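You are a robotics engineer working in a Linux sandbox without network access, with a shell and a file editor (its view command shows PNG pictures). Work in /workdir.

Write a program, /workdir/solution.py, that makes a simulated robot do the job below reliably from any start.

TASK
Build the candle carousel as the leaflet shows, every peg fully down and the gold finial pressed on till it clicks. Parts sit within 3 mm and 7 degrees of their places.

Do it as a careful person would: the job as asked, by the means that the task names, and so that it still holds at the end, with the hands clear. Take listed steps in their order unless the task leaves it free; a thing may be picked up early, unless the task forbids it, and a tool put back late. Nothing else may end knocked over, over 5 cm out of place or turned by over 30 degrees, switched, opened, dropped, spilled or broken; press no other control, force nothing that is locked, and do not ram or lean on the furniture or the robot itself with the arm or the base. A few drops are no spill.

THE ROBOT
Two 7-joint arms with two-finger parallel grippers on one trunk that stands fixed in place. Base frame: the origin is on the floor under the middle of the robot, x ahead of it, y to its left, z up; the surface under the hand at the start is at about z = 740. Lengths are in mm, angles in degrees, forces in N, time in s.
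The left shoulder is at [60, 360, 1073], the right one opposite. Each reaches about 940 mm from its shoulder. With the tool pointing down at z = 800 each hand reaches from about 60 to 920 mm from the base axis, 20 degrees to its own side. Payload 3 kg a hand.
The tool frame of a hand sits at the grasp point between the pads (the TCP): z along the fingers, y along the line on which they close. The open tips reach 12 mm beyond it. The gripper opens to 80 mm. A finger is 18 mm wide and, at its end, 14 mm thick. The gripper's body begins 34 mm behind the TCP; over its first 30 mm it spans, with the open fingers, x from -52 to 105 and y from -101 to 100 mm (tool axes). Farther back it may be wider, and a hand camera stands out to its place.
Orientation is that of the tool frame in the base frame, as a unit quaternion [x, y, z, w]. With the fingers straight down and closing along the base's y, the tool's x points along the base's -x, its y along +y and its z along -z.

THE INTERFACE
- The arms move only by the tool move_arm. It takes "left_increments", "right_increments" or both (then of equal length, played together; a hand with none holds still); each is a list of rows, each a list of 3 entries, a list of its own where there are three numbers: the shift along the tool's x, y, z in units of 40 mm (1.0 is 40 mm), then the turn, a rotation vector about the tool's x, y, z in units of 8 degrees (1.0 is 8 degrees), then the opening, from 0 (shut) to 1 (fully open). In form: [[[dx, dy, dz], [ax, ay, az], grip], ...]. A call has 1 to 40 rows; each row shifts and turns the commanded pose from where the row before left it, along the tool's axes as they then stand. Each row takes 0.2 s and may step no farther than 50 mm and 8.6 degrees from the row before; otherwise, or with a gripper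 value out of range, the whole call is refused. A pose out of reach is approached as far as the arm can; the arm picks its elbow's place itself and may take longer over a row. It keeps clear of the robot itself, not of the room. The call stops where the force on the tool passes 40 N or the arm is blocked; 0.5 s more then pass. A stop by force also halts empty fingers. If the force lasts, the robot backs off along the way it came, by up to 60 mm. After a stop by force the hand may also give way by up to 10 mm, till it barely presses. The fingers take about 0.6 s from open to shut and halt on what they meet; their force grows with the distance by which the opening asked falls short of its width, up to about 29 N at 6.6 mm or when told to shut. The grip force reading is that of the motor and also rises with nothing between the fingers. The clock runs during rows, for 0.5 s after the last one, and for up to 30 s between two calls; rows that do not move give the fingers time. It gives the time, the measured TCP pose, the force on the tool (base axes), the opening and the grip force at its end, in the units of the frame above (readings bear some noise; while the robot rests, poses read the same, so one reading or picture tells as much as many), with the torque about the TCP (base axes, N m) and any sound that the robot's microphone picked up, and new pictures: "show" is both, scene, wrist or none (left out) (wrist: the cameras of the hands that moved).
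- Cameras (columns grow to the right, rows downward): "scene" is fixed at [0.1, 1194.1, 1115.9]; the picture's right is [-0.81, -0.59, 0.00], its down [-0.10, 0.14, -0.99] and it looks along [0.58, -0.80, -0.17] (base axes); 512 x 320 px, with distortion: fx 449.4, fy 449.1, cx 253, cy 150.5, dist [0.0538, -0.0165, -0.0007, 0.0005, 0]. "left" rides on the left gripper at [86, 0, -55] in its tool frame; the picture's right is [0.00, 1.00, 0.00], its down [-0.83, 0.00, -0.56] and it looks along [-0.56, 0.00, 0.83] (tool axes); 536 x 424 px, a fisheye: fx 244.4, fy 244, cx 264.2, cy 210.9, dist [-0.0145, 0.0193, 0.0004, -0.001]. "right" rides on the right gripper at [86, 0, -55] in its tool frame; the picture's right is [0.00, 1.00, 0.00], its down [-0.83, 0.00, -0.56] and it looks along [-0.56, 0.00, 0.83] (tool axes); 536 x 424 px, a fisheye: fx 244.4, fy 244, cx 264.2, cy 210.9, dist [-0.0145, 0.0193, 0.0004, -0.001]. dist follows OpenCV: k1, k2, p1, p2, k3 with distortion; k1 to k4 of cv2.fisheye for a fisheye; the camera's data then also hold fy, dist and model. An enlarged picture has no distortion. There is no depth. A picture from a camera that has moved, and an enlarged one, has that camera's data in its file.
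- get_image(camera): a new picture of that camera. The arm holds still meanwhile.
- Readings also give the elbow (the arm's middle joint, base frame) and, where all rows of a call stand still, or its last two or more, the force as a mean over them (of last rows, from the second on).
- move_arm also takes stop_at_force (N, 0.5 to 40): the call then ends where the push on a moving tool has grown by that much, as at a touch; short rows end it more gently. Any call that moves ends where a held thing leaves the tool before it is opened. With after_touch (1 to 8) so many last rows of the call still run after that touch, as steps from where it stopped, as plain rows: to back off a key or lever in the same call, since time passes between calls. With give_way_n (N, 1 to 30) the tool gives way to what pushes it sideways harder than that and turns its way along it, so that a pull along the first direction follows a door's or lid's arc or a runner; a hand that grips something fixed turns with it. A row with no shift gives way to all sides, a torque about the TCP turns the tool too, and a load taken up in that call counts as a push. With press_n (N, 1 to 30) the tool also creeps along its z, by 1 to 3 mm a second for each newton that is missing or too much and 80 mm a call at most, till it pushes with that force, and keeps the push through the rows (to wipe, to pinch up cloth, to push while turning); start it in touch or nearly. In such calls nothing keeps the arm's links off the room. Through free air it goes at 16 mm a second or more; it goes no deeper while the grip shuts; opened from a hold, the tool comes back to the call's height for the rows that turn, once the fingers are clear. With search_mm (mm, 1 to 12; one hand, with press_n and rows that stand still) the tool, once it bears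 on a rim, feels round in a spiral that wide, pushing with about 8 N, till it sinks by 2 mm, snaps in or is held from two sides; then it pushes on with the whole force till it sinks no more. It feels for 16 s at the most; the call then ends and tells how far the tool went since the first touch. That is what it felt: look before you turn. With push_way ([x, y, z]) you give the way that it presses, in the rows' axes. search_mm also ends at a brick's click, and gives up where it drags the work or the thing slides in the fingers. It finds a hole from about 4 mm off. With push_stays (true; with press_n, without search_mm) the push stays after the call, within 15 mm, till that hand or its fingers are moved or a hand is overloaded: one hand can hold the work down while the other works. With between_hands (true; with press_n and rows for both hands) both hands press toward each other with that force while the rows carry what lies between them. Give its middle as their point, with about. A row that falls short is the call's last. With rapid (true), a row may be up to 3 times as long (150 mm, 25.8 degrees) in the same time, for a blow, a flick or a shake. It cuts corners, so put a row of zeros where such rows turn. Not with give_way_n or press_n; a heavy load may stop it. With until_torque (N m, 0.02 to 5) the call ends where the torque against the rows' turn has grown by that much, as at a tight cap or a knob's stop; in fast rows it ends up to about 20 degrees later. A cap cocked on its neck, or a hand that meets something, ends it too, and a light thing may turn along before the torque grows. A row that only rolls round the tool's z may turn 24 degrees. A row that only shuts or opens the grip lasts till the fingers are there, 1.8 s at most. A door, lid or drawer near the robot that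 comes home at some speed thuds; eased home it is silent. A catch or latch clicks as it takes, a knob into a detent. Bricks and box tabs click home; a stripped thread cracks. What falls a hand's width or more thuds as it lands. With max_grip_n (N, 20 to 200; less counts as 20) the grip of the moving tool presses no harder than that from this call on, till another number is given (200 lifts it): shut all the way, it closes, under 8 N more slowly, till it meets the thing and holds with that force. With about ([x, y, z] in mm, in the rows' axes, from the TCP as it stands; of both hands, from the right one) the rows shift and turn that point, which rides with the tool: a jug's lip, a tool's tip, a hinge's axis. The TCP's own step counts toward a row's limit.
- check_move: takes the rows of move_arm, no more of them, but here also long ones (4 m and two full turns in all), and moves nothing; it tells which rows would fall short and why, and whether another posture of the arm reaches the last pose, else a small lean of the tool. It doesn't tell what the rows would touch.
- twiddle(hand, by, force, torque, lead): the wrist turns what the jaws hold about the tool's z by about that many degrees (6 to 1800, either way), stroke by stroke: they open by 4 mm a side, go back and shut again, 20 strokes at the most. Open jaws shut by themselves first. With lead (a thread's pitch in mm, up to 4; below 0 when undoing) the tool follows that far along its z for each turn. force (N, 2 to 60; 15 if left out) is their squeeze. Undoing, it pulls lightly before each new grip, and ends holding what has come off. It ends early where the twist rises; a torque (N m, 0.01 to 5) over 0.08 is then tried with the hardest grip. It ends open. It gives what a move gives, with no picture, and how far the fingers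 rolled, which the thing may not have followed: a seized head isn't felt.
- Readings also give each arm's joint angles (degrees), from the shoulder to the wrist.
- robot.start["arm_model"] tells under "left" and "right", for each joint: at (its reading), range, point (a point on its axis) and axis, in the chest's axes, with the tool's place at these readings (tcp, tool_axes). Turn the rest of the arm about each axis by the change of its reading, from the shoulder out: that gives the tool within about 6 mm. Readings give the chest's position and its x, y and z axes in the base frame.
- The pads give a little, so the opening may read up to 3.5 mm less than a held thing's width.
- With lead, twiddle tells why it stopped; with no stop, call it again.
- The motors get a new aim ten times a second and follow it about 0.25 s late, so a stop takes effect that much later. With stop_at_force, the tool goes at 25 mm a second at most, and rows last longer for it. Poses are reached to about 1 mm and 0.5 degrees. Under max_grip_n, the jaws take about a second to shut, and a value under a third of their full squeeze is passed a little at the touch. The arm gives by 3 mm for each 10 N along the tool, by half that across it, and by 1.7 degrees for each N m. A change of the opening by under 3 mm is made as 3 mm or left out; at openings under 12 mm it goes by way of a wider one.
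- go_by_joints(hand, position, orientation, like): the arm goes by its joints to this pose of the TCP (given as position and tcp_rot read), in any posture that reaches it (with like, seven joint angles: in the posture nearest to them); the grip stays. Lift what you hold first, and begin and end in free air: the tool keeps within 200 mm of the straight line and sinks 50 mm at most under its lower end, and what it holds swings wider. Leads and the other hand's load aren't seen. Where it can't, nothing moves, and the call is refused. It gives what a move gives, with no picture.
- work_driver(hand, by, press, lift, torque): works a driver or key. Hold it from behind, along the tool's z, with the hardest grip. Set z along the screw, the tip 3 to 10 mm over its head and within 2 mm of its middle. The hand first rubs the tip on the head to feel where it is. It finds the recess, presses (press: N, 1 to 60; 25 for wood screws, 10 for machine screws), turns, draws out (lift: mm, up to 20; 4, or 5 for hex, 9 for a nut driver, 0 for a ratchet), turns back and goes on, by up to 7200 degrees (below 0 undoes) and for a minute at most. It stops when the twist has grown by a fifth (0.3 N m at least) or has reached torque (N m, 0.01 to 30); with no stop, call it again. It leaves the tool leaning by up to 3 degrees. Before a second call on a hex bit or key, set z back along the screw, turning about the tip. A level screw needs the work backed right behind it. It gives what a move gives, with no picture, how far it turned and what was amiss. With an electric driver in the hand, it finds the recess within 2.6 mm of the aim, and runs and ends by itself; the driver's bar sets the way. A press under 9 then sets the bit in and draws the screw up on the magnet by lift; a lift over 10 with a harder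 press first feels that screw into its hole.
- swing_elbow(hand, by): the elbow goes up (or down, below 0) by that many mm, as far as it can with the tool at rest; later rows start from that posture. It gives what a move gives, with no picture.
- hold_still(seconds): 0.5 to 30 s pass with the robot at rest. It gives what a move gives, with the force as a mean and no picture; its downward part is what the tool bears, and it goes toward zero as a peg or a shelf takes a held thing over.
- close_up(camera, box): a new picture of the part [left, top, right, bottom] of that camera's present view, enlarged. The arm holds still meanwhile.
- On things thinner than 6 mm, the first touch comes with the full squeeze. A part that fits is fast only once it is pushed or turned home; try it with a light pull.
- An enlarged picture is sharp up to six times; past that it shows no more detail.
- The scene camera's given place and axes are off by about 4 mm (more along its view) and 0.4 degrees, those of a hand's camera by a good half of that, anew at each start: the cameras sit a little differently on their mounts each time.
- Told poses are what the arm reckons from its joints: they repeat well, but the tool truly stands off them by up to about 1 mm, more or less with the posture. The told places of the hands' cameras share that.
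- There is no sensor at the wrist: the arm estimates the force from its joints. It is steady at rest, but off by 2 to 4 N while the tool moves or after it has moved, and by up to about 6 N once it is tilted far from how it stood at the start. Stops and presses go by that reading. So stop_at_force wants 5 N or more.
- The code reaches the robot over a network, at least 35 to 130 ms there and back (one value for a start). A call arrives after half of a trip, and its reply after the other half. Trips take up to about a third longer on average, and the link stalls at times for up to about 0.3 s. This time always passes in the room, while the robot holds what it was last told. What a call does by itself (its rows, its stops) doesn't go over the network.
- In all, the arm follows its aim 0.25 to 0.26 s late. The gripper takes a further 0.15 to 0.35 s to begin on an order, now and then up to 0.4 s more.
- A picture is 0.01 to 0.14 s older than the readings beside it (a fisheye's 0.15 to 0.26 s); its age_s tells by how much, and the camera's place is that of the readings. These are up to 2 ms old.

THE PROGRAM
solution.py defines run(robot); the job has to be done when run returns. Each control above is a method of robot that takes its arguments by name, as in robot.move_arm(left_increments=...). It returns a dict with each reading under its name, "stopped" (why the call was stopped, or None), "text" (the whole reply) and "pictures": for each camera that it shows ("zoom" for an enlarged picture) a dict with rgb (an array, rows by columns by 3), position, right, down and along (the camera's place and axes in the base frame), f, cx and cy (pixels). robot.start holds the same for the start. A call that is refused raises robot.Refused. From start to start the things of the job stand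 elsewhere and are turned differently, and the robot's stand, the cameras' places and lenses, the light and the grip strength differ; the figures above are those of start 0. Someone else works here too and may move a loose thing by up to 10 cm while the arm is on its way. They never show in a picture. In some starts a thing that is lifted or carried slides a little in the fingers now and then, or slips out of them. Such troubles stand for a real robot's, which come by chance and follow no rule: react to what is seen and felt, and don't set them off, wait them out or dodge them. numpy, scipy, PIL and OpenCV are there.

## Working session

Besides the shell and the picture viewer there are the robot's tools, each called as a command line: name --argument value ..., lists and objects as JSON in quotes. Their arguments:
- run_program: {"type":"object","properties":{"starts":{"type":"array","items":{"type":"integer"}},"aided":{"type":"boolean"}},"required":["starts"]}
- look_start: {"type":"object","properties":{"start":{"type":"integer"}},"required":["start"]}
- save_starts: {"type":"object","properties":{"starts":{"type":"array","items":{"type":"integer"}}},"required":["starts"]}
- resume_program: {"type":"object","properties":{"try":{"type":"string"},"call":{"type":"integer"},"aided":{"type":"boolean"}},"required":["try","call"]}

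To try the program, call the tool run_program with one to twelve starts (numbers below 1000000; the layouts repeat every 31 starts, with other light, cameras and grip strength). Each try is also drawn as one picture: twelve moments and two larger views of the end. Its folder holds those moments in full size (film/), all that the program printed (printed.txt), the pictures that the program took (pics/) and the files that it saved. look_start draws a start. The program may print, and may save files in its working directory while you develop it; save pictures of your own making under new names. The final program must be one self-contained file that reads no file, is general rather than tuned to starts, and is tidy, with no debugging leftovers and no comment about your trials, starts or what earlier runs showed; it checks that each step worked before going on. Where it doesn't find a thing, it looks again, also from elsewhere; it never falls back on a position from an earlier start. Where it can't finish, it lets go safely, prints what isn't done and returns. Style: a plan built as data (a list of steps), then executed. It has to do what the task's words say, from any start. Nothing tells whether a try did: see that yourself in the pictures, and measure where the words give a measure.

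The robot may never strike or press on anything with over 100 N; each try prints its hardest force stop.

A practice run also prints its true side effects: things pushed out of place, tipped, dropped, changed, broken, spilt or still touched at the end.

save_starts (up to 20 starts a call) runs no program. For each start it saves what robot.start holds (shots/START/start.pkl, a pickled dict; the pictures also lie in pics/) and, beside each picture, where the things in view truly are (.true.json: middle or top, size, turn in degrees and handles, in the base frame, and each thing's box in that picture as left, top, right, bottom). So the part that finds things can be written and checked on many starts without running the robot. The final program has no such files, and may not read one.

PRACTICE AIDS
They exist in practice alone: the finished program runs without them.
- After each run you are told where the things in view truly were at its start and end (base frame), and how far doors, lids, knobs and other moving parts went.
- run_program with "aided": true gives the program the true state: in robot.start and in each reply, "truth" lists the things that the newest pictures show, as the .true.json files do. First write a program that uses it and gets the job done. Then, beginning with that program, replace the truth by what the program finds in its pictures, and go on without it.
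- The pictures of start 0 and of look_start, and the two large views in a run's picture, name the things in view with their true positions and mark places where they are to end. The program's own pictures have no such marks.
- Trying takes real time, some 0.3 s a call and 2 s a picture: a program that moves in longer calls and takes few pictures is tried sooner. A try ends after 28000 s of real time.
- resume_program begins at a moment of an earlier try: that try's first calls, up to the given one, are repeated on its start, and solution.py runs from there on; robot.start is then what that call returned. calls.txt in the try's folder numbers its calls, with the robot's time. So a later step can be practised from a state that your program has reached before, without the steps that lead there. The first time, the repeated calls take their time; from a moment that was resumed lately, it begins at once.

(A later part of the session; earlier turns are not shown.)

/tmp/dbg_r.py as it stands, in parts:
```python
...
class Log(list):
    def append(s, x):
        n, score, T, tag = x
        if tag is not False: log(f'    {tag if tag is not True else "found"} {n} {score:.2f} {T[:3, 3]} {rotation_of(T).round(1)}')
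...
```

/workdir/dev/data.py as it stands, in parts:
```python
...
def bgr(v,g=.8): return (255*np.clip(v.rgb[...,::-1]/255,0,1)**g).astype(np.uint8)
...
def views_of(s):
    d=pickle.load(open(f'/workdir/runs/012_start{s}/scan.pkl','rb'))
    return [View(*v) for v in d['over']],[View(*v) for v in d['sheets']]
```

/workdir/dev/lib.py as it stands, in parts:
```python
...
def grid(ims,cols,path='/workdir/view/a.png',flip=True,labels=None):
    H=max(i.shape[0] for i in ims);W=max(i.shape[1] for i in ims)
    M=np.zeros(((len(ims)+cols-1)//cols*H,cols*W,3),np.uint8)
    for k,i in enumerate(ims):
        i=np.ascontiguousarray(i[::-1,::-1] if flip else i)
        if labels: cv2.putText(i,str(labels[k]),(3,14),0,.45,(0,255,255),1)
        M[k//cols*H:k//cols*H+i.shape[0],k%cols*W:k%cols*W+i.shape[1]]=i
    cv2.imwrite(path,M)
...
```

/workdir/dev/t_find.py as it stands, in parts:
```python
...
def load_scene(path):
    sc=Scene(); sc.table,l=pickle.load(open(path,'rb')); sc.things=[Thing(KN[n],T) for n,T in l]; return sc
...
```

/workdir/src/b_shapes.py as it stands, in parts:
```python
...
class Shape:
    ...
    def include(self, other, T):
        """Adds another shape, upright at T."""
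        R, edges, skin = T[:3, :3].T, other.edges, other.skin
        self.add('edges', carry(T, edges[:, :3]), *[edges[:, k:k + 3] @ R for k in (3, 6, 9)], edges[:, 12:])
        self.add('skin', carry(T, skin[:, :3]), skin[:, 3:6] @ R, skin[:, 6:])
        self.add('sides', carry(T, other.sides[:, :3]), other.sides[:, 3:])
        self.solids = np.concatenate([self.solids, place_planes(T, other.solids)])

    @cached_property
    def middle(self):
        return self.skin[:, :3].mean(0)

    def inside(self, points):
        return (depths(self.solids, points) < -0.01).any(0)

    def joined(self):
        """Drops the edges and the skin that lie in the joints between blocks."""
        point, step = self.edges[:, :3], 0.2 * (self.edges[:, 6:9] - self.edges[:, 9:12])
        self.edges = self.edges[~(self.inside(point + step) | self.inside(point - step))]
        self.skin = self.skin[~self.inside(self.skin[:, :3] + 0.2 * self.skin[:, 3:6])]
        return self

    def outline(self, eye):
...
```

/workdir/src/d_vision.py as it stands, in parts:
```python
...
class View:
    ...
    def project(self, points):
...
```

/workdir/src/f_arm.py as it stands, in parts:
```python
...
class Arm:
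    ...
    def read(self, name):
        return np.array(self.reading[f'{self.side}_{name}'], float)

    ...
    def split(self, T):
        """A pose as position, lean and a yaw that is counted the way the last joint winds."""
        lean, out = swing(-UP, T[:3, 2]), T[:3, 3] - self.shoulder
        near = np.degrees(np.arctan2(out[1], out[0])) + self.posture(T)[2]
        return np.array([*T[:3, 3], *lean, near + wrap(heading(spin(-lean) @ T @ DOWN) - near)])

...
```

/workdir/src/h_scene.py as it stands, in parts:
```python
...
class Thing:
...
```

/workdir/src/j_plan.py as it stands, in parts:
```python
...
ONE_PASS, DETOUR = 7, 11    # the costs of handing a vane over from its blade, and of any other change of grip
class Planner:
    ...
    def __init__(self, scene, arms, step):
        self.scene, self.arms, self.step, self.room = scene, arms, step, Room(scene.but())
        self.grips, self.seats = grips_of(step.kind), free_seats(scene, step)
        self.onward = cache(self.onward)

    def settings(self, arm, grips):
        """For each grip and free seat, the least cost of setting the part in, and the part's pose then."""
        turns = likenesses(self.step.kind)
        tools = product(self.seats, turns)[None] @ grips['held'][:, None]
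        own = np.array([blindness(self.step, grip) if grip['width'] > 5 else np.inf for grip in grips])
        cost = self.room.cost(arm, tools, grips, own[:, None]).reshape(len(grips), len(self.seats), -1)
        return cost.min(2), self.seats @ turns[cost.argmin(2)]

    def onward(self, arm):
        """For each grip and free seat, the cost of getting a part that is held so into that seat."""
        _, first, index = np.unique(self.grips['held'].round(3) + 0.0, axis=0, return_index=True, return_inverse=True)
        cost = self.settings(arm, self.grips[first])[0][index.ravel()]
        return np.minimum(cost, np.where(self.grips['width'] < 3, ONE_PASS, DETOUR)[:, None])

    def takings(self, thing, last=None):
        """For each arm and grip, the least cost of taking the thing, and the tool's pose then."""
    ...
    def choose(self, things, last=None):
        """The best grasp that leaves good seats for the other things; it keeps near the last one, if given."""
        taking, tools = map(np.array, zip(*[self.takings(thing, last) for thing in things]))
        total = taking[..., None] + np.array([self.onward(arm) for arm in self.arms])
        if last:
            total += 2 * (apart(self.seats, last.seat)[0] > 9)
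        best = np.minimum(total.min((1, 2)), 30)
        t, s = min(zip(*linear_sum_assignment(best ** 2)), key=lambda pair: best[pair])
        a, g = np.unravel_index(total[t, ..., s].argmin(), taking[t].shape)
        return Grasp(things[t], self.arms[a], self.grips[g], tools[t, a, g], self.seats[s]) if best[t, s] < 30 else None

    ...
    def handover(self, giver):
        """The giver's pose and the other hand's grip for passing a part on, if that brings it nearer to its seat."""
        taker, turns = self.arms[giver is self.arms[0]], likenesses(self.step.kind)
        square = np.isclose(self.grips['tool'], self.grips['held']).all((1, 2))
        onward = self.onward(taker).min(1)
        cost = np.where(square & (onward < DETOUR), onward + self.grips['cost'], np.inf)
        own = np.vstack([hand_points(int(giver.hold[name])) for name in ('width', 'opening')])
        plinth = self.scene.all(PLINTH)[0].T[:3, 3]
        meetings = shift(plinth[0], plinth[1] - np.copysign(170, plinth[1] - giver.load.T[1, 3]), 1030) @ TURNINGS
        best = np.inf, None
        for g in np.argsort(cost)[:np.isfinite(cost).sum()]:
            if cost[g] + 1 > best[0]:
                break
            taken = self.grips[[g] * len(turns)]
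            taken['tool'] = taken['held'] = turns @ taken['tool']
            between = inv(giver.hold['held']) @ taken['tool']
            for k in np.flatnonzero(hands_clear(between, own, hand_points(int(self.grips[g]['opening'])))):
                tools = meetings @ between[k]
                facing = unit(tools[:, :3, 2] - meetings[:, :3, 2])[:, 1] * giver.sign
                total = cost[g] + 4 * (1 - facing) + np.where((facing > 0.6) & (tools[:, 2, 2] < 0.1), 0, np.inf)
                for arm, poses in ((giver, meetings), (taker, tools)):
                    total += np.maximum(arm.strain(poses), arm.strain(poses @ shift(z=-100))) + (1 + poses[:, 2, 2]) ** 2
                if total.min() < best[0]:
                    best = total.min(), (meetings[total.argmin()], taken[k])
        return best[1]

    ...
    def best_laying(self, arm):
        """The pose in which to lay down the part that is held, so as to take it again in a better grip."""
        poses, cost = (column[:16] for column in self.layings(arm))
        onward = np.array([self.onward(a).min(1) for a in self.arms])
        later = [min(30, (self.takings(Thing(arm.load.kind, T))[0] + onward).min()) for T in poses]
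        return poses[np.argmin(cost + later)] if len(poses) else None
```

```bash
cd /workdir; cat src/k_*.py; cat dev/dbg.py dev/build.sh dev/resume.py dev/show.py dev/t_plan.py dev/t_find.py
```

```text
# ---------------------------------------------------------------- the work

def raised(T, height):
    return shift(z=height) @ T


def round_of(point, radius):
    return point + corners(*[(-radius, radius)] * 3)


class Workshop:
    """The two arms at the table."""

    def __init__(self, robot):
        self.scene, self.arms = Scene(), [Arm(robot, 'left'), Arm(robot, 'right')]

    def other(self, arm):
        return self.arms[arm is self.arms[0]]

    # Getting about

    def fly(self, arm, T):
        """Up, across over everything, and down to a pose."""
        here = arm.told()
        a, b = (raised(P, max(here[2, 3], T[2, 3]) - P[2, 3]) for P in (here, T))
        rise = max(0, Room(self.scene.but()).rise(arm.line(a, b, 20), arm.points()) + 20)
        a, b = raised(a, rise), raised(b, rise)
        if not arm.go(a, a, b, b, T, T):
            raise Trouble(f'the {arm.side} hand did not get to its place')

    def park(self, arm):
        T = shift(380, 480 * arm.sign, 1080) @ DOWN
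        if norm((arm.told() - T)[:3, 3]) > 20:
            self.fly(arm, T)

    def travel(self, arm, T):
        self.park(self.other(arm))
        self.fly(arm, T)

    def look(self, arm, T, region):
        """Two close pictures of a region, from either side of a pose or as near above it as there is room."""
        aside = 22 * unit(across(T[:3, 1], UP))
        stands = pose(at=np.outer((1, 0, -1), aside)) @ T
        rise = max(0, Room(self.scene.but()).rise(stands, arm.points()) + 3)
        if norm((arm.told() - stands[2])[:3, 3]) < norm((arm.told() - stands[0])[:3, 3]):
            stands = stands[::-1]
        first, _, second = raised(stands, rise)
        if apart(arm.told(), first)[0] < 45 and apart(arm.told(), first)[1] < 8 and arm.told()[2, 3] > first[2, 3] - 3:
            arm.go(first, first, first)
        else:
            self.travel(arm, first)
        views = [arm.zoom(region)]
        arm.go(second, second, second, pace=24)
        return views + [arm.zoom(region)]

    # Finding things

    def sheets(self, arm, centre, half, places=(100, -100)):
        views, centre = [], np.array([*centre[:2], TABLE + 8])
        for aside in places:
            self.travel(arm, arm.station(centre + (0, aside * arm.sign, 0), 390))
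            views.append(arm.sheet(centre, half))
        return views

    def survey(self):
        """Finds the table, what stands on it and the parts."""
        scene, views = self.scene, []
        for arm in self.arms:
            here = arm.told()
            arm.go(raised(here, max(0, 1080 - here[2, 3])), arm.station(np.array([700, 250 * arm.sign, TABLE]), 460))
            arm.calibrate()
            views.append(mosaic(arm.view(), [], np.array([700, 150 * arm.sign, TABLE + 8]), 450, 1.5))
        scene.find_table(views)
        for kind in FITTINGS:
            scene.search(kind, views, 0.15)
        boards, (plinth,) = sorted(scene.all(LEFT_TRAY, RIGHT_TRAY), key=lambda t: t.T[1, 3]), scene.all(PLINTH)
        for arm, tray, board in zip(self.arms[::-1], (RIGHT_TRAY, LEFT_TRAY), boards):
            views = self.sheets(arm, board.T[:3, 3], 250)
            scene.things.remove(board)
            scene.accept(tray, product(board.T, FLIPS), views, 3, FLAT, 0.2)
            for kind in PARTS:
                if (kind in (TURNTABLE, PILLAR, CANOPY, SNOWMAN)) == (tray is LEFT_TRAY):
                    scene.search(kind, views)
        views = self.sheets(arm, plinth.T[:3, 3], 150, (100,))
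        scene.things.remove(plinth)
        scene.accept(PLINTH, product(plinth.T, round_about(12)[:4]), views, 3, FLAT, 0.2)

    def draw_near(self):
        """Slides the plinth by a cup to where both arms reach all round it."""
        scene, (plinth,) = self.scene, self.scene.all(PLINTH)
        others = Room(scene.but(plinth)).maps[0] > TABLE + 1
        free = cv2.distanceTransform(np.uint8(~others), cv2.DIST_L2, 5)
        on_table = cv2.distanceTransform(scene.table, cv2.DIST_L2, 5)
        moves = np.mgrid[-170:41:5, -150:151:5, 0:1].reshape(3, -1).T
        track = plinth.T[:3, 3] + moves[:, None] * np.linspace(0, 1, 12)[:, None]
        beyond = np.max([norm((track[:, -1] - arm.shoulder)[:, :2], axis=1) for arm in self.arms], 0) - 745
        cost = np.maximum(beyond, 0) + 0.1 * norm(moves, axis=1) + 0.3 * np.maximum(125 - free[cells(track[:, -1])], 0)
        room = min(102, free[cells(plinth.T[:3, 3])])
        cost[(free[cells(track)].min(1) < room) | (on_table[cells(track[:, -1])] < 97)] = np.inf
        move = pose(at=moves[cost.argmin()])
        if beyond[norm(moves, axis=1).argmin()] < 15 or not np.isfinite(cost.min()) or norm(move[:3, 3]) < 10:
            return
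        grips, ways = GRIPS[PLINTH], []
        tools = (plinth.T @ likenesses(PLINTH))[None] @ grips['tool'][:, None]
        for arm in self.arms:
            cost = Room(scene.but(plinth)).cost(arm, tools, grips, Room(scene.but()))
            cost = cost + Room(scene.but(plinth)).cost(arm, move @ tools, grips)
            ways.append((cost.min(), arm, inv(plinth.T) @ tools.reshape(-1, 4, 4)[cost.argmin()]))
        cost, arm, grip = min(ways, key=lambda way: way[0])
        arm.fingers(32)
        views = self.look(arm, raised(plinth.T @ grip, 45), round_of(carry(plinth.T @ grip, (0, 0, 0)), 45))
        plinth.T = refine(PLINTH, plinth.T, views, scene.but(plinth), 2, FLAT)[1]
        tool = plinth.T @ grip
        arm.go(raised(tool, 25), raised(tool, 25))
        arm.go(tool, stop_at_force=8)
        arm.fingers(0)
        arm.go(move @ arm.told(), pace=12)
        plinth.T = pose(at=(arm.told() - tool)[:3, 3] * (1, 1, 0)) @ plinth.T
        arm.fingers(32)
        arm.go(raised(arm.told(), 30), pace=15)

    # Taking

    def fetch(self, step):
        """Takes up a part for the step; gives the grasp."""
        grasp = None
        for _ in range(6):
            last, grasp = grasp, Planner(self.scene, self.arms, step).choose(self.scene.all(step.kind, state='loose'), grasp)
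            if grasp is None:
                raise Trouble(f'no way to take a {step.kind.name}')
            arm, thing = grasp.arm, grasp.thing
            if last and last.thing is thing and last.arm is arm and apart(last.tool, grasp.tool)[1] < 35:
                return self.take(grasp)
            arm.fingers(grasp.grip['opening'] + 10)
            views = self.look(arm, raised(grasp.tool, 45), np.vstack([round_of(p, 8) for p in thing.points[::20]]))
            if not self.scene.review(thing, views):
                raise Trouble(f'the {step.kind.name} is gone')
        raise Trouble(f'the {step.kind.name} could not be made out')

    def take(self, grasp):
        arm, thing, tool = grasp.arm, grasp.thing, grasp.tool
        arm.opening = grasp.grip['opening']
        over = raised(tool, arm.told()[2, 3] - tool[2, 3])
        if apart(arm.told(), over)[1] > 5:
            self.fly(arm, over)
        arm.go(over, over, raised(tool, 28), pace=24)
        arm.go(tool, tool, stop_at_force=8)
        miss = carry(inv(tool), arm.told()[:3, 3])
        if norm(miss) < 3:
            arm.fingers(0)
        if abs(arm.width() - grasp.grip['width']) > 4:
            arm.fingers(grasp.grip['opening'])
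            arm.go(over, pace=15)
            raise Trouble(f'the fingers missed the {thing.kind.name}')
        arm.load, thing.state = thing, 'held'
        arm.grip = inv(thing.T) @ tool @ shift(miss[0], 0, miss[2])
        arm.go(raised(arm.told(), 16), pace=8)
        arm.go(over, over, pace=24)
        self.check_grip(arm)
        return grasp

    def check_grip(self, arm, view=None):
        """Sees how the part sits in the fingers."""
        kind = arm.load.kind
        view = view or arm.zoom(carry(arm.told() @ inv(arm.grip), kind.points))
        expected, pivot = view.tool @ inv(arm.grip), arm.grip[:3, 3]
        T = fit(kind.shape, expected, [view], (1.5, 1, 0.6, 0.4, 0.3), (0.15, 0.15, 0.3, 2, 2, 2), middle=pivot)
        score = rate(kind.shape, T[None], [view], 0.4, count=300)[0]
        LOG.append((kind.name, score, inv(expected) @ T, 'grip'))
        arm.grip, arm.load.T = inv(T) @ view.tool, T

    # Setting in

    def review_base(self, step, views):
        base = self.scene.all(step.base)[0]
        arm = next(arm for arm in self.arms if arm.load)
        for view in views:
            view.hand = np.concatenate([view.hand, place_planes(view.tool @ inv(arm.grip), step.kind.shape.solids)])
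        solids = solids_of(self.scene.but(base), base.middle)
        T = polish(base.kind.shape, base.T, views, (3, 2, 1.4, 1, 0.7), (6, 6, 1, 0.2, 0.2, 10), solids)
        T = fit(base.kind.shape, T, views, (1, 0.6, 0.4, 0.3), (2, 2, 1, 0.2, 0.2, 5), solids)
        LOG.append((base.kind.name, rate(base.kind.shape, T[None], views, 0.4, solids, 300)[0], inv(base.T) @ T, 'base'))
        self.scene.move(base, T)

    def set_in(self, arm, step, seat):
        thing = arm.load
        mouth = carry(seat, (0, 0, thing.kind.points[:, 2].min() + step.depth))
        above = raised(seat, step.depth + step.gap)
        views = self.look(arm, above @ arm.grip, np.vstack([round_of(mouth, 28), carry(above, thing.kind.points)]))
        self.check_grip(arm, views[-1])
        before = seats_of(self.scene, step)
        self.review_base(step, views)
        k = apart(before, seat)[0].argmin()
        seat = seats_of(self.scene, step)[k] @ inv(before[k]) @ seat
        tool = seat @ arm.grip
        over = raised(tool, arm.told()[2, 3] - tool[2, 3])
        arm.go(over, over, raised(tool, step.depth + 3), pace=24)
        arm.settle(raised(tool, step.depth + 3))
        arm.go(raised(tool, -3), stop_at_force=8)
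        LOG.append((thing.kind.name, 0, pose(at=(arm.told() - tool)[:3, 3]), 'down'))
        if arm.told()[2, 3] - tool[2, 3] > 2:
            arm.go(arm.told(), arm.told(), press_n=10, search_mm=3, push_way=(-arm.told()[2, :3]).tolist())
            LOG.append((thing.kind.name, 0, pose(at=(arm.told() - tool)[:3, 3]), 'searched'))
        if thing.kind is FINIAL:
            arm.go(raised(arm.told(), -12), stop_at_force=30)
        arm.fingers(min(arm.width() + 10, 80))
        arm.load, thing.state, thing.T, thing.base = None, 'built', seat, self.scene.all(step.base)[0]
        arm.go(raised(arm.told(), 30), pace=15)
        view = arm.zoom(thing.points)
        heights = np.arange(-3, 14, 0.5)
        scores = rate(thing.kind.shape, raised(seat, heights), [view], 0.4, solids_of(self.scene.but(thing), mouth), 300)
        LOG.append((thing.kind.name, scores.max(), shift(z=heights[scores.argmax()]), 'check'))

    def build(self, step):
        while len(self.scene.all(step.kind, state='built')) < step.kind.count:
            grasp = self.fetch(step)
            arm, grip = grasp.arm, grasp.grip.copy()
            grip['tool'] = arm.grip
            seat = Planner(self.scene, self.arms, step).seat_for(arm, grip, grasp.seat)
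            if seat is None:
                seat = Planner(self.scene, self.arms, step).seat_for(arm, grasp.grip, grasp.seat)
            if seat is None:
                raise Trouble('no seat')
            self.set_in(arm, step, seat)


# ---- dev hooks
import pickle, traceback, base64, zlib, time
np.set_printoptions(precision=2, suppress=True, linewidth=200)
RESUME = None
#RESUME#
KN = {k.name: k for k in FITTINGS + PARTS}
class Spy:
    def __init__(s, robot): s.r, s.n, s.start, s.Refused = robot, 0, robot.start, robot.Refused
    def __getattr__(s, name):
        def call(**kw):
            out = getattr(s.r, name)(**kw); s.n += 1
            if 'truth' in out: s.truth = out['truth']
            if name == 'move_arm' or name == 'hold_still':
                side = 'left' if 'left_increments' in kw else 'right'; opts = {k: v for k, v in kw.items() if 'incr' not in k and k != 'push_way'}
                snd = [f'{k}={out[k]}' for k in out if 'sound' in k or 'heard' in k]
                log(f"  #{s.n} t{out['t']} {side[0]} n{len(kw.get(side + '_increments', []))} {np.array(out[side + '_position'])} F{np.array(out[side + '_ft_force'])} w{out[side + '_width']} {opts or ''} {out['stopped'] or ''} {' '.join(snd)}", 2)
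                if 'search_mm' in kw or snd or out['stopped']: log('     ' + out['text'].replace('\n', ' | ')[:900], 3)
            return out
        return call
def log(text, level=1):
    open('log.txt', 'a').write(f'{level} {text}\n')
class Log(list):
    def append(s, x):
        n, score, T, tag = x
        if tag is not False: log(f'    {tag if tag is not True else "found"} {n} {score:.2f} {T[:3, 3]} {rotation_of(T).round(1)}')
LOG = Log()
def state_of(w):
    th = w.scene.things; ix = lambda t: None if t is None else th.index(t)
    return dict(table=np.packbits(w.scene.table), things=[(t.kind.name, t.T, t.state, ix(t.base)) for t in th],
                arms=[(a.mount, a.opening, ix(a.load), a.grip) for a in w.arms])
def restore(w, d):
    w.scene.table = np.unpackbits(d['table']).reshape(CELLS); th = w.scene.things = [Thing(KN[n], T, st) for n, T, st, b in d['things']]
    for t, r in zip(th, d['things']): t.base = None if r[3] is None else th[r[3]]
    for a, (m, o, l, g) in zip(w.arms, d['arms']): a.mount, a.opening, a.load, a.grip = m, o, None if l is None else th[l], g
def hook(w, spy):
    def checkpoint(name):
        real = getattr(Workshop, name)
        def f(self, *a, **k):
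            pickle.dump(state_of(w), open(f'cp{spy.n}.pkl', 'wb')); log(f'CP {spy.n} {name} {[x.kind.name for x in a if hasattr(x, "kind")]} real {time.time() - T0:.0f}')
            return real(self, *a, **k)
        setattr(Workshop, name, f)
    for name in ('fetch', 'draw_near', 'set_in', 'hand_over', 'inspect'):
        if hasattr(Workshop, name): checkpoint(name)
    for name in ('zoom', 'sheet'):
        def wrap_(real):
            def f(self, *a):
                v = real(self, *a)
                pickle.dump((dict(v.picture, rgb=np.uint8(np.clip(v.picture['rgb'], 0, 255))), v.T, v.hand, v.tool, self.side, state_of(w) if hasattr(w.scene, 'table') else None), open(f'v{spy.n}{"s" if v.tool is None else ""}.pkl', 'wb'))
                log(f'  #{spy.n} picture', 2); return v
            return f
        setattr(Arm, name, wrap_(getattr(Arm, name)))
T0 = time.time()
def run(robot):
    spy = Spy(robot)
    if RESUME:
        spy.n, d, st = pickle.loads(zlib.decompress(base64.b64decode(RESUME))); spy.start = {**spy.hold_still(seconds=0.5), **st}
    pickle.dump(spy.start, open('start.pkl', 'wb'))
    w = Workshop(spy); hook(w, spy)
    try:
        if RESUME:
            restore(w, d)
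        else:
            w.survey()
        if 'experiment' in globals(): return experiment(w, spy)
        if not w.scene.all(*PARTS, state='built') and not w.scene.all(*PARTS, state='held'): w.draw_near()
        for step in PLAN:
            try: w.build(step)
            except Trouble as e:
                log(f'TROUBLE {e}'); print('TROUBLE', e, spy.n)
                if any(a.load for a in w.arms): break
        for a in w.arms: w.park(a)
    except Exception:
        log(traceback.format_exc()); print(traceback.format_exc()[-600:])
    pickle.dump(state_of(w), open('end.pkl', 'wb')); print('built', len(w.scene.all(*PARTS, state='built')), 'real', round(time.time() - T0))
#!/bin/bash
# usage: build.sh [extra files]  -> solution.py
cd /workdir; cat src/[a-y]_*.py "$@" > solution.py; python3 -c "import ast;ast.parse(open('solution.py').read())" && wc -l solution.py
import sys,pickle,zlib,base64,subprocess,os,numpy as np
# usage: resume.py run_dir call [extra]  -> solution.py with the checkpoint embedded
run=f'/workdir/runs/{sys.argv[1]}'
d=pickle.load(open(f'{run}/cp{sys.argv[2]}.pkl','rb'))
st=pickle.load(open(f'{run}/start.pkl' if os.path.exists(f'{run}/start.pkl') else f'/workdir/shots/{sys.argv[1].split("start")[1]}/start.pkl','rb'))
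st={k:st[k] for k in ('arm_model','chest position','chest axes','pictures')}
st['pictures']={k:dict(v,rgb=np.zeros_like(v['rgb'])) for k,v in st['pictures'].items()}
s=open('/workdir/dev/dbg.py').read().replace('#RESUME#','RESUME = '+repr(base64.b64encode(zlib.compress(pickle.dumps((int(sys.argv[2]),d,st))))))
open('/tmp/dbg_r.py','w').write(s); subprocess.run(['/workdir/dev/build.sh','/tmp/dbg_r.py']+sys.argv[3:])
# usage: show.py run_dir cols scale plain|model n1 n2 ...   -> view/a.png
exec(open('/workdir/dev/data.py').read())
KN={k.name:k for k in FITTINGS+PARTS}
def load_view(run,n):
    pic,T,hand,tool,side,st=pickle.load(open(f'/workdir/runs/{run}/v{n}.pkl','rb'))
    v=View(pic,T,hand,tool); v.side=side; v.st=st
    v.things=[Thing(KN[n],T,s) for n,T,s,b in st['things']]
    for m,o,l,g in st['arms']:
        if l is not None and tool is not None and (m is st['arms'][side=='right'][0]): v.things[l].T=tool@inv(g)
    return v
def draw3(v,things,scale=1.):
    im=cv2.resize(bgr(v),None,fx=scale,fy=scale,interpolation=cv2.INTER_AREA if scale<1 else cv2.INTER_CUBIC)
    for t in things:
        rows=edges_in(v,t.kind.shape,t.T,solids_of([o for o in things if o is not t],t.middle))
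        for q in ((v.project(rows[:,:3])+.5)*scale-.5).round().astype(int): im[q[1],q[0]]=(0,255,0) if t.kind is not TURNTABLE else (255,0,255)
    return im
if __name__=='__main__':
    run,cols,scale,mode=sys.argv[1:5]; ims=[]
    for n in sys.argv[5:]:
        v=load_view(run,n); ims.append(draw3(v,v.things if mode=='model' else [],float(scale)))
    grid(ims,int(cols),labels=sys.argv[5:])
exec(open('dev/t_find.py').read().split("if __name__")[0])
def simulate(sc,arms,s):
    pl=sc.all(PLINTH)[0]
    p=pl.T[:2,3]; mid=np.mean([t.T[1,3] for t in sc.all(LEFT_TRAY,RIGHT_TRAY)]); y=np.clip(0,mid-50,mid+50); pl.T[:2,3]=min(p[0],60+np.sqrt(720**2-(360+abs(y))**2)),y
    line=f'{s} {pl.T[:2,3].round()}:'; t0=time.time()
    for step in PLAN:
        line+=f' | {step.kind.name[:4]}'; n=0
        while things:=sc.all(step.kind,state='loose'):
            P=Planner(sc,arms,step); G=P.choose(things); seat=None; n+=1
            if G and n<step.kind.count+4:
                t=G.thing; arm=G.arm; arm.load,arm.hold,t.state=t,G.grip.copy(),'held'
                line+=f' {arm.side[0]}{angle(G.tool[:3,2],-UP):.0f}'+(f'w{G.grip["width"]}' if step.kind in (VANE,SNOWMAN) else '')+(f'r{apart(G.grip["tool"],G.grip["held"])[1]:.0f}' if apart(G.grip["tool"],G.grip["held"])[1]>1 else '')+('^' if step.kind is VANE and t.T[2,2]<.99 else '')
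                P=Planner(sc,arms,step)
                for _ in range(3):
                    seat=P.seat_for(arm,G.seat)
                    if seat is not None:
                        line+=f'/{angle((seat@arm.hold["held"])[:3,2],-UP):.0f}'+('B' if blindness(step,arm.hold)>1 else ''); break
                    way=P.handover(arm)
                    if way is None: break
                    arm.load=None; arm=arms[arm is arms[0]]; arm.load,arm.hold=t,way[1]; line+=f'>H{way[1]["width"]}'
                if seat is None:
                    T=P.best_laying(arm); arm.load=None
                    if T is not None:
                        line+=f'>L{T[:2,3].round()}'; t.T,t.state=T,'loose'; continue
                    line+='>STUCK'; seat=P.seats[0]
                arm.load=None
            else:
                t=things[0]; seat=P.seats[0]; line+=f' NONE{t.middle.round()}t{angle(t.T[:3,2],UP):.0f}'
            t.T=seat; t.state='built'
    print(line,f'{time.time()-t0:.0f}s',flush=True)
if __name__=='__main__':
  for s in map(int,sys.argv[1:]):
    simulate(load_scene(f'/tmp/scene{s}.pkl'),[arm_of(s,k) for k in ('left','right')],s)
exec(open('dev/data.py').read())
import os
KN={k.name:k for k in FITTINGS+PARTS}
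def load_scene(path):
    sc=Scene(); sc.table,l=pickle.load(open(path,'rb')); sc.things=[Thing(KN[n],T) for n,T in l]; return sc
def save_scene(sc,path): pickle.dump((sc.table,[(t.kind.name,t.T) for t in sc.things]),open(path,'wb'))
def errors(s,sc):
    out=''
    for t in truth_of(s):
        n=t['name'].split()[-1]
        if n not in KN: continue
        c={'vane':(50,0,2),'snowman':(0,0,30),'turntable':(0,0,70),'hub':(0,0,16.5),'pillar':(0,0,52),'plinth':(0,0,16.5),'canopy':(17,0,4)}[n]
        e=[(norm(carry(x.T@S,c)-t['centre']),abs(angle(x.T[:3,2],UP)-t['tilt'])) for x in sc.all(KN[n]) for S in (round_about(3) if n=='canopy' else [SAME])]
        e=min(e,default=(99,99))
        if e[0]>5.5 or e[1]>7: out+=f' !{n}{t["centre"]} t{t["tilt"]} e={e[0]:.0f},{e[1]:.0f}'
    return out
if __name__=='__main__':
  ims=[]
  for s in map(int,sys.argv[2:]):
    over,V=views_of(s); VL,VR=V[:3],V[3:]
    f=f'/tmp/fit{s}.pkl'
    if not os.path.exists(f):
        sc=Scene(); sc.find_table(over)
        for k in FITTINGS: sc.search(k,over,.1)
        boards=sorted(sc.all(LEFT_TRAY,RIGHT_TRAY),key=lambda t:-t.T[1,3]); pl=sc.all(PLINTH)[0]; sc.things=sc.but(*boards,pl)
        for k,b,v in zip((LEFT_TRAY,RIGHT_TRAY),boards,(VL,VR)): sc.accept(k,product(b.T,round_about(2)),v[:2],3,FLAT,.2)
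        sc.accept(PLINTH,product(pl.T,round_about(12)[:4]),VL[1:],3,FLAT,.2)
        save_scene(sc,f)
    sc=load_scene(f); line=f'{s}:'
    for k in PARTS:
        LOG.clear(); t=time.time(); sc.search(k,(VL if k in (TURNTABLE,PILLAR,CANOPY,SNOWMAN) else VR)[:2],.1)
        line+=f' {k.name[:4]} {" ".join("%.0f"%(100*x[1]) for x in LOG if x[3])}|{100*max([x[1] for x in LOG if not x[3]],default=0):.0f}'
    print(line,errors(s,sc),'rolls',[(round(np.degrees(np.arctan2(x.T[2,1],x.T[2,2]))),round(np.degrees(np.arcsin(x.T[2,0])))) for x in sc.all(VANE) if x.T[2,2]<.99],flush=True); save_scene(sc,f'/tmp/scene{s}.pkl')
    for v in (VL[1],VR[1]): ims.append(cv2.rotate(draw2(v,sc.things,.6),cv2.ROTATE_90_COUNTERCLOCKWISE))
  grid(ims,4,sys.argv[1],flip=False)
```

```bash
cd /workdir; cat dev/data.py dev/lib.py; ls /tmp/scene*.pkl; export OMP_NUM_THREADS=1; (timeout 550 python3 dev/t_plan.py 0 2 6 11 21 27 > /tmp/p1.txt 2>&1 &) ; timeout 550 python3 dev/t_plan.py 1 4 10 18 23 29 > /tmp/p2.txt 2>&1; sleep 5; cat /tmp/p1.txt /tmp/p2.txt
```

```text
exec(open('/workdir/dev/lib.py').read())
STARTS=[2,6,10,11,13,18,19,21,23,27,28,29]
def arm_of(s,side):
    class R: start=pickle.load(open(f'/workdir/shots/{s}/start.pkl','rb'))
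    return Arm(R,side)
def scan_of(s): return pickle.load(open(f'/workdir/runs/011_start{s}/scan.pkl','rb'))
def seen(a,pic,w):
    a.reading=dict(a.reading); a.reading[a.side+'_width']=w; return a.seen(pic)
def truth_of(s):
    out={}
    for c in ('scene','left','right'):
        for t in json.load(open(f'/workdir/shots/{s}/pics/000_{c}.true.json'))['things']: out[t['name'],tuple(t['centre'])]=t
    return list(out.values())
def sheets_of(s,mounts=None,pitch=.6):
    d=scan_of(s); out={}; A={k:arm_of(s,k) for k in ('left','right')}
    for k,a in A.items():
        if mounts: a.mount=mounts[s,k]
        out['over',k]=mosaic(seen(a,*d[k,'over']),[],np.array([700,a.sign*150,748.]),450,1.5)
    for n in ('left','right','plinth'):
        c,raw,tiles,w,k=d[n]; a=A[k]
        out[n]=mosaic(seen(a,raw,w),[seen(a,t,w) for t in tiles],c,250 if n!='plinth' else 150,pitch)
    return out
def bgr(v,g=.8): return (255*np.clip(v.rgb[...,::-1]/255,0,1)**g).astype(np.uint8)
SH={n:globals()[n+'_shape']() for n in 'plinth turntable snowman pillar candle canopy hub finial vane left_tray right_tray leaflet'.split()}
def true_poses(s):
    tr=truth_of(s); out=[]
    g=lambda n:[t for t in tr if t['name'].endswith(n)]
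    t=g('plinth')[0]; out.append(('plinth',shift(*t['centre'][:2],740)@turn('z',t['yaw']+90)))
    t=g('canopy')[0]; R=turn('z',t['yaw']+90); C=shift(*t['centre'][:2],756)@R@shift(-17); out.append(('canopy',C))
    out.append(('left_tray',C@shift(-5,52,-16)))
    for t in g('pillar'): out.append(('pillar',shift(*t['centre'])@shift(z=-52)))
    for n,h in (('snowman',30),('turntable',70),('hub',16.5)):
        for t in g(n):
            if t['tilt']==0: out.append((n,shift(*t['centre'])@turn('z',t['yaw']+(90 if n=='turntable' else 0))@shift(z=-h)))
    V=[shift(*t['centre'])@turn('z',t['yaw'])@turn('y',3)@shift(-50,0,-2) for t in g('vane') if t['tilt']<5]
    out+=[('vane',T) for T in V]
    return out
def draw2(v,things,scale=1.):
    im=cv2.resize(bgr(v),None,fx=scale,fy=scale,interpolation=cv2.INTER_AREA if scale<1 else cv2.INTER_CUBIC)
    for t in things:
        rows=edges_in(v,t.kind.shape,t.T,solids_of([o for o in things if o is not t],t.middle))
        for q in ((v.project(rows[:,:3])+.5)*scale-.5).round().astype(int): im[q[1],q[0]]=(0,255,0) if t.kind is not TURNTABLE else (255,0,255)
    return im
STARTS=[0,1,2,4,6,10,11,18,21,23,27,29]
def views_of(s):
    d=pickle.load(open(f'/workdir/runs/012_start{s}/scan.pkl','rb'))
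    return [View(*v) for v in d['over']],[View(*v) for v in d['sheets']]
import glob,pickle,json,sys,time
for _f in sorted(glob.glob('/workdir/src/[a-y]_*.py')):
    exec(compile(open(_f).read(),_f,'exec'))
def draw(view,items,solids=None,scale=1.0,im=None):
    if im is None: im=cv2.resize(np.ascontiguousarray(view.picture['rgb'][...,::-1]),None,fx=scale,fy=scale,interpolation=cv2.INTER_CUBIC)
    for shape,T in items:
        rows=shape.outline(carry(inv(T),view.eye)); P=carry(T,rows[:,:3])
        S=place_planes(T,shape.solids)
        if solids is not None: S=np.concatenate([S,solids])
        for u in view.project(P[view.visible(P,S)]):
            q=((u+.5)*scale-.5).round().astype(int); im[q[1],q[0]]=(0,255,0); im[min(q[1]+1,im.shape[0]-1),q[0]]=(255,0,255)
    return im
def grid(ims,cols,path='/workdir/view/a.png',flip=True,labels=None):
    H=max(i.shape[0] for i in ims);W=max(i.shape[1] for i in ims)
    M=np.zeros(((len(ims)+cols-1)//cols*H,cols*W,3),np.uint8)
    for k,i in enumerate(ims):
        i=np.ascontiguousarray(i[::-1,::-1] if flip else i)
        if labels: cv2.putText(i,str(labels[k]),(3,14),0,.45,(0,255,255),1)
        M[k//cols*H:k//cols*H+i.shape[0],k%cols*W:k%cols*W+i.shape[1]]=i
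    cv2.imwrite(path,M)
np.set_printoptions(precision=2,suppress=True,linewidth=150)
/tmp/scene0.pkl
/tmp/scene1.pkl
/tmp/scene10.pkl
/tmp/scene11.pkl
/tmp/scene13.pkl
/tmp/scene18.pkl
/tmp/scene19.pkl
/tmp/scene2.pkl
/tmp/scene21.pkl
/tmp/scene23.pkl
/tmp/scene27.pkl
/tmp/scene28.pkl
/tmp/scene29.pkl
/tmp/scene4.pkl
/tmp/scene6.pkl
0 [660.  39.]: | turn l31/30B | snow l31w19/30 r29w19/30 l45w19/45 | pill l0/0 l15/15 l0/0 | cand r15/15 r0/0 l30/30 | cano l0/0 | hub r15/15 | fini r4/90 | vane l3w9/0 r3w9/0 r20w9r9/15 r10w9r9^/15 l3w9/0 r20w9r9/15 14s
1 [683.   0.]: | turn l15/15B | snow l48w19/45 l31w19/30 r24w19/75B | pill l0/0 l15/15 l15/15 | cand r15/15 r1/0 r15>STUCK | cano l0/0 | hub r15/15 | fini r21/60B | vane r19w9/15 r19w9/15 r4w9/0 r4w9/0 r20w9r9/15 NONE[ 582. -224.  748.]t30 15s
4 [677.  11.]: | turn l30/30B | snow l31w19/30 l0w23>L[662. 160.] r49w19/45 l30w60>H19/60B | pill l0/0 l15/15 l15/15 | cand r15/15 r0/0 l14/15 | cano l0/0 | hub r15/15 | fini r17/45 | vane r19w9/15 r19w9/15 r21w9r9/15 r20w9r9/15 r38w9r18/30B NONE[ 587. -160.  756.]t25 16sbash:  4897 Killed                     timeout 550 python3 dev/t_plan.py 1 4 10 18 23 29 > /tmp/p2.txt 2>&1
```

```bash
cd /workdir; pkill -f t_plan; python3 - <<'E'
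import re
p='src/j_plan.py'; s=open(p).read()
s=s.replace("""        self.onward = cache(self.onward)

""","""
""")
s=s.replace('''    def onward(self, arm):
        """For each grip and free seat, the cost of getting a part that is held so into that seat."""
        _, first, index = np.unique(self.grips['held'].round(3) + 0.0, axis=0, return_index=True, return_inverse=True)
        cost = self.settings(arm, self.grips[first])[0][index.ravel()]
        return np.minimum(cost, np.where(self.grips['width'] < 3, ONE_PASS, DETOUR)[:, None])
''','''    @cached_property
    def onward(self):
        """For each arm, grip and free seat, the cost of getting a part that is held so into that seat."""
        _, first, index = np.unique(self.grips['held'].round(3) + 0.0, axis=0, return_index=True, return_inverse=True)
        cost = np.array([self.settings(arm, self.grips[first])[0][index.ravel()] for arm in self.arms])
        return np.minimum(cost, np.where(self.grips['width'] < 3, ONE_PASS, DETOUR)[:, None])
''')
s=s.replace("np.array([self.onward(arm) for arm in self.arms])","self.onward")
s=s.replace("onward = self.onward(taker).min(1)","onward = self.onward[self.arms.index(taker)].min(1)")
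s=s.replace("""        onward = np.array([self.onward(a).min(1) for a in self.arms])
        later = [min(30, (self.takings(Thing(arm.load.kind, T))[0] + onward).min()) for T in poses]""","""        later = [min(30, (self.takings(Thing(arm.load.kind, T))[0] + self.onward.min(2)).min()) for T in poses]""")
open(p,'w').write(s)
E
export OMP_NUM_THREADS=1; (timeout 500 python3 dev/t_plan.py 2 6 11 21 27 > /tmp/p1.txt 2>&1 &) ; /usr/bin/time -v timeout 500 python3 dev/t_plan.py 10 18 23 29 13 2>&1 | egrep -v '^\s+(Comm|User|Sys|Perc|Aver|Major|Minor|Volun|Invol|Swaps|File|Socket|Signals|Page|Exit)' > /tmp/p2.txt; sleep 25; cat /tmp/p1.txt /tmp/p2.txt
```

```text
2 [608. 107.]: | turn l29/45B | snow l29w19/30 l30w19/30 l3w23>L[707. 227.] l19w19/75B | pill l15/15 l1/0 l0/0 | cand r15/15 r0/0 l15/15 | cano l1/0 | hub r15/15 | fini r38/45 | vane l3w9/0 r18w9/15 l25w9r18/15 r25w9r18/15 r30w2r20^>H9/0 NONE[717. -38. 753.]t25 17s
bash: line 151: /usr/bin/time: No such file or directory
```

```bash
cd /workdir; export OMP_NUM_THREADS=1; timeout 500 python3 dev/t_plan.py 10 18 23 29 > /tmp/p2.txt 2>&1; cat /tmp/p1.txt /tmp/p2.txt; free -m
```

```text
2 [608. 107.]: | turn l29/45B | snow l29w19/30 l30w19/30 l3w23>L[707. 227.] l19w19/75B | pill l15/15 l1/0 l0/0 | cand r15/15 r0/0 l15/15 | cano l1/0 | hub r15/15 | fini r38/45 | vane l3w9/0 r18w9/15 l25w9r18/15 r25w9r18/15 r30w2r20^>H9/0 NONE[717. -38. 753.]t25 17s
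6 [683.   0.]: | turn l15/15B | snow l45w19/45 r30w19/30 l30w19/30 | pill l15/15 l0/0 l15/15 | cand r15/15 l14/15 r0/0 | cano l0/0 | hub r15/15 | fini r38/45 | vane r18w9/15 l10w9r9/0 r21w9r9/15 r21w9r9^/0 l16w9r18^>H2>H9/0 NONE[ 565. -119.  753.]t73 13s
11 [684.   0.]: | turn l30/30B | snow l30w19/30 l30w19/30 NONE[729. 331. 758.]t93 | pill l0/0 l15/15 l15/15 | cand r16/15 r1/0 r15/15 | cano l0/0 | hub r15/15 | fini r7/90 | vane r19w9/15 r7w9r9^/0 r4w9/0 r19w9/15 r21w9r9/15 NONE[ 577. -274.  759.]t77 11s
21 [684.   0.]: | turn l30/30B | snow l45w19/45 l1w19>STUCK NONE[828. 378. 759.]t92 | pill l14/15 l1/0 l1/0 | cand r0/0 r0/0 r30/30 | cano l1/0 | hub r30/30B | fini NONE[ 777. -245.  757.]t84 | vane r18w9/15 r19w9r18^/0 r20w9r9/15 r31w9r18^/15 r37w2r20^>STUCK NONE[ 921. -253.  764.]t3 12s
27 [684.   0.]: | turn l15/15B | snow l30w19/30 r45w19/45 NONE[596. 347. 766.]t60 | pill l15/15 l0/0 l15/15 | cand r15/15 l15/15 r0/0 | cano l0/0 | hub r15/15 | fini NONE[670. -90. 752.]t81 | vane r19w9/15 r19w9/15 r19w9/15 l23w9r18^/15 r39w2r20^>STUCK NONE[ 590. -388.  752.]t28 13s
10 [631.   0.]: | turn l5/15B | snow r31w19/30 l30w19/30 l44w19/45 | pill l15/15 l15/15 l1/0 | cand r15/15 r1/0 r15/15 | cano l1/0 | hub r0/0 | fini r8/90 | vane l3w9/0 r18w9/15 r18w9/15 l3w9/0 NONE[ 616. -186.  752.]t31 NONE[ 517. -456.  750.]t80 13s
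18 [684.   0.]: | turn l13/30B | snow r28w19/30 l30w19/30 l48w19/45 | pill l0/0 l15/15 l15/15 | cand r16/15 r1/0 r1/0 | cano l0/0 | hub r15/15 | fini r35/45 | vane r19w9/15 r19w9/15 r19w9/15 r4w9/0 NONE[ 587. -230.  760.]t38 NONE[ 584. -224.  751.]t32 11s
23 [684.   0.]: | turn l15/15B | snow l45w19/45 r43w19/45 r29w19/30 | pill l0/0 l15/15 l15/15 | cand r15/15 r0/0 r15/15 | cano l0/0 | hub r17/30 | fini r20/60B | vane r18w9/15 r18w9/15 r3w9/0 r20w9r9/15 r16w9r18^/0 NONE[ 561. -255.  750.]t56 11s
29 [614. 100.]: | turn l15/15B | snow l29w19/30 l47w19/45 l48w19/45 | pill l15/15 l0/0 l15/15 | cand r15/15 r0/0 l15/15 | cano l1/0 | hub r10/15 | fini r8/75B | vane l18w9/15 r18w9/15 l10w9r9/0 r18w9/15 r20w9r9/15 r25w9r18/15 12s
               total        used        free      shared  buff/cache   available
Mem:            3984         381        3497          13         325        3603
Swap:              0           0           0
```

```bash
cd /workdir; cat > /tmp/v1.py <<'E'
exec(open('dev/t_find.py').read().split("if __name__")[0])
ims=[];lab=[]
cases=[(1,582,-224),(4,587,-160),(2,717,-38),(6,565,-119),(11,577,-274),(11,729,331),(21,828,378),(21,777,-245),(27,596,347),(27,670,-90),(27,590,-388),(10,616,-186),(10,517,-456),(18,587,-230),(23,561,-255)]
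for s,x,y in cases:
    over,V=views_of(s); v=V[1] if y>100 else V[4]
    sc=load_scene(f'/tmp/scene{s}.pkl')
    u=v.project(np.array([x,y,752.])).astype(int)
    im=cv2.copyMakeBorder(bgr(v),200,200,200,200,cv2.BORDER_CONSTANT)
    im=im[u[1]+50:u[1]+350,u[0]+50:u[0]+350]
    ims.append(cv2.rotate(im,cv2.ROTATE_90_COUNTERCLOCKWISE)); lab.append(f'{s} {x} {y}')
grid(ims,5,flip=False,labels=lab)
E
python3 /tmp/v1.py
```

```text
(no output)
```

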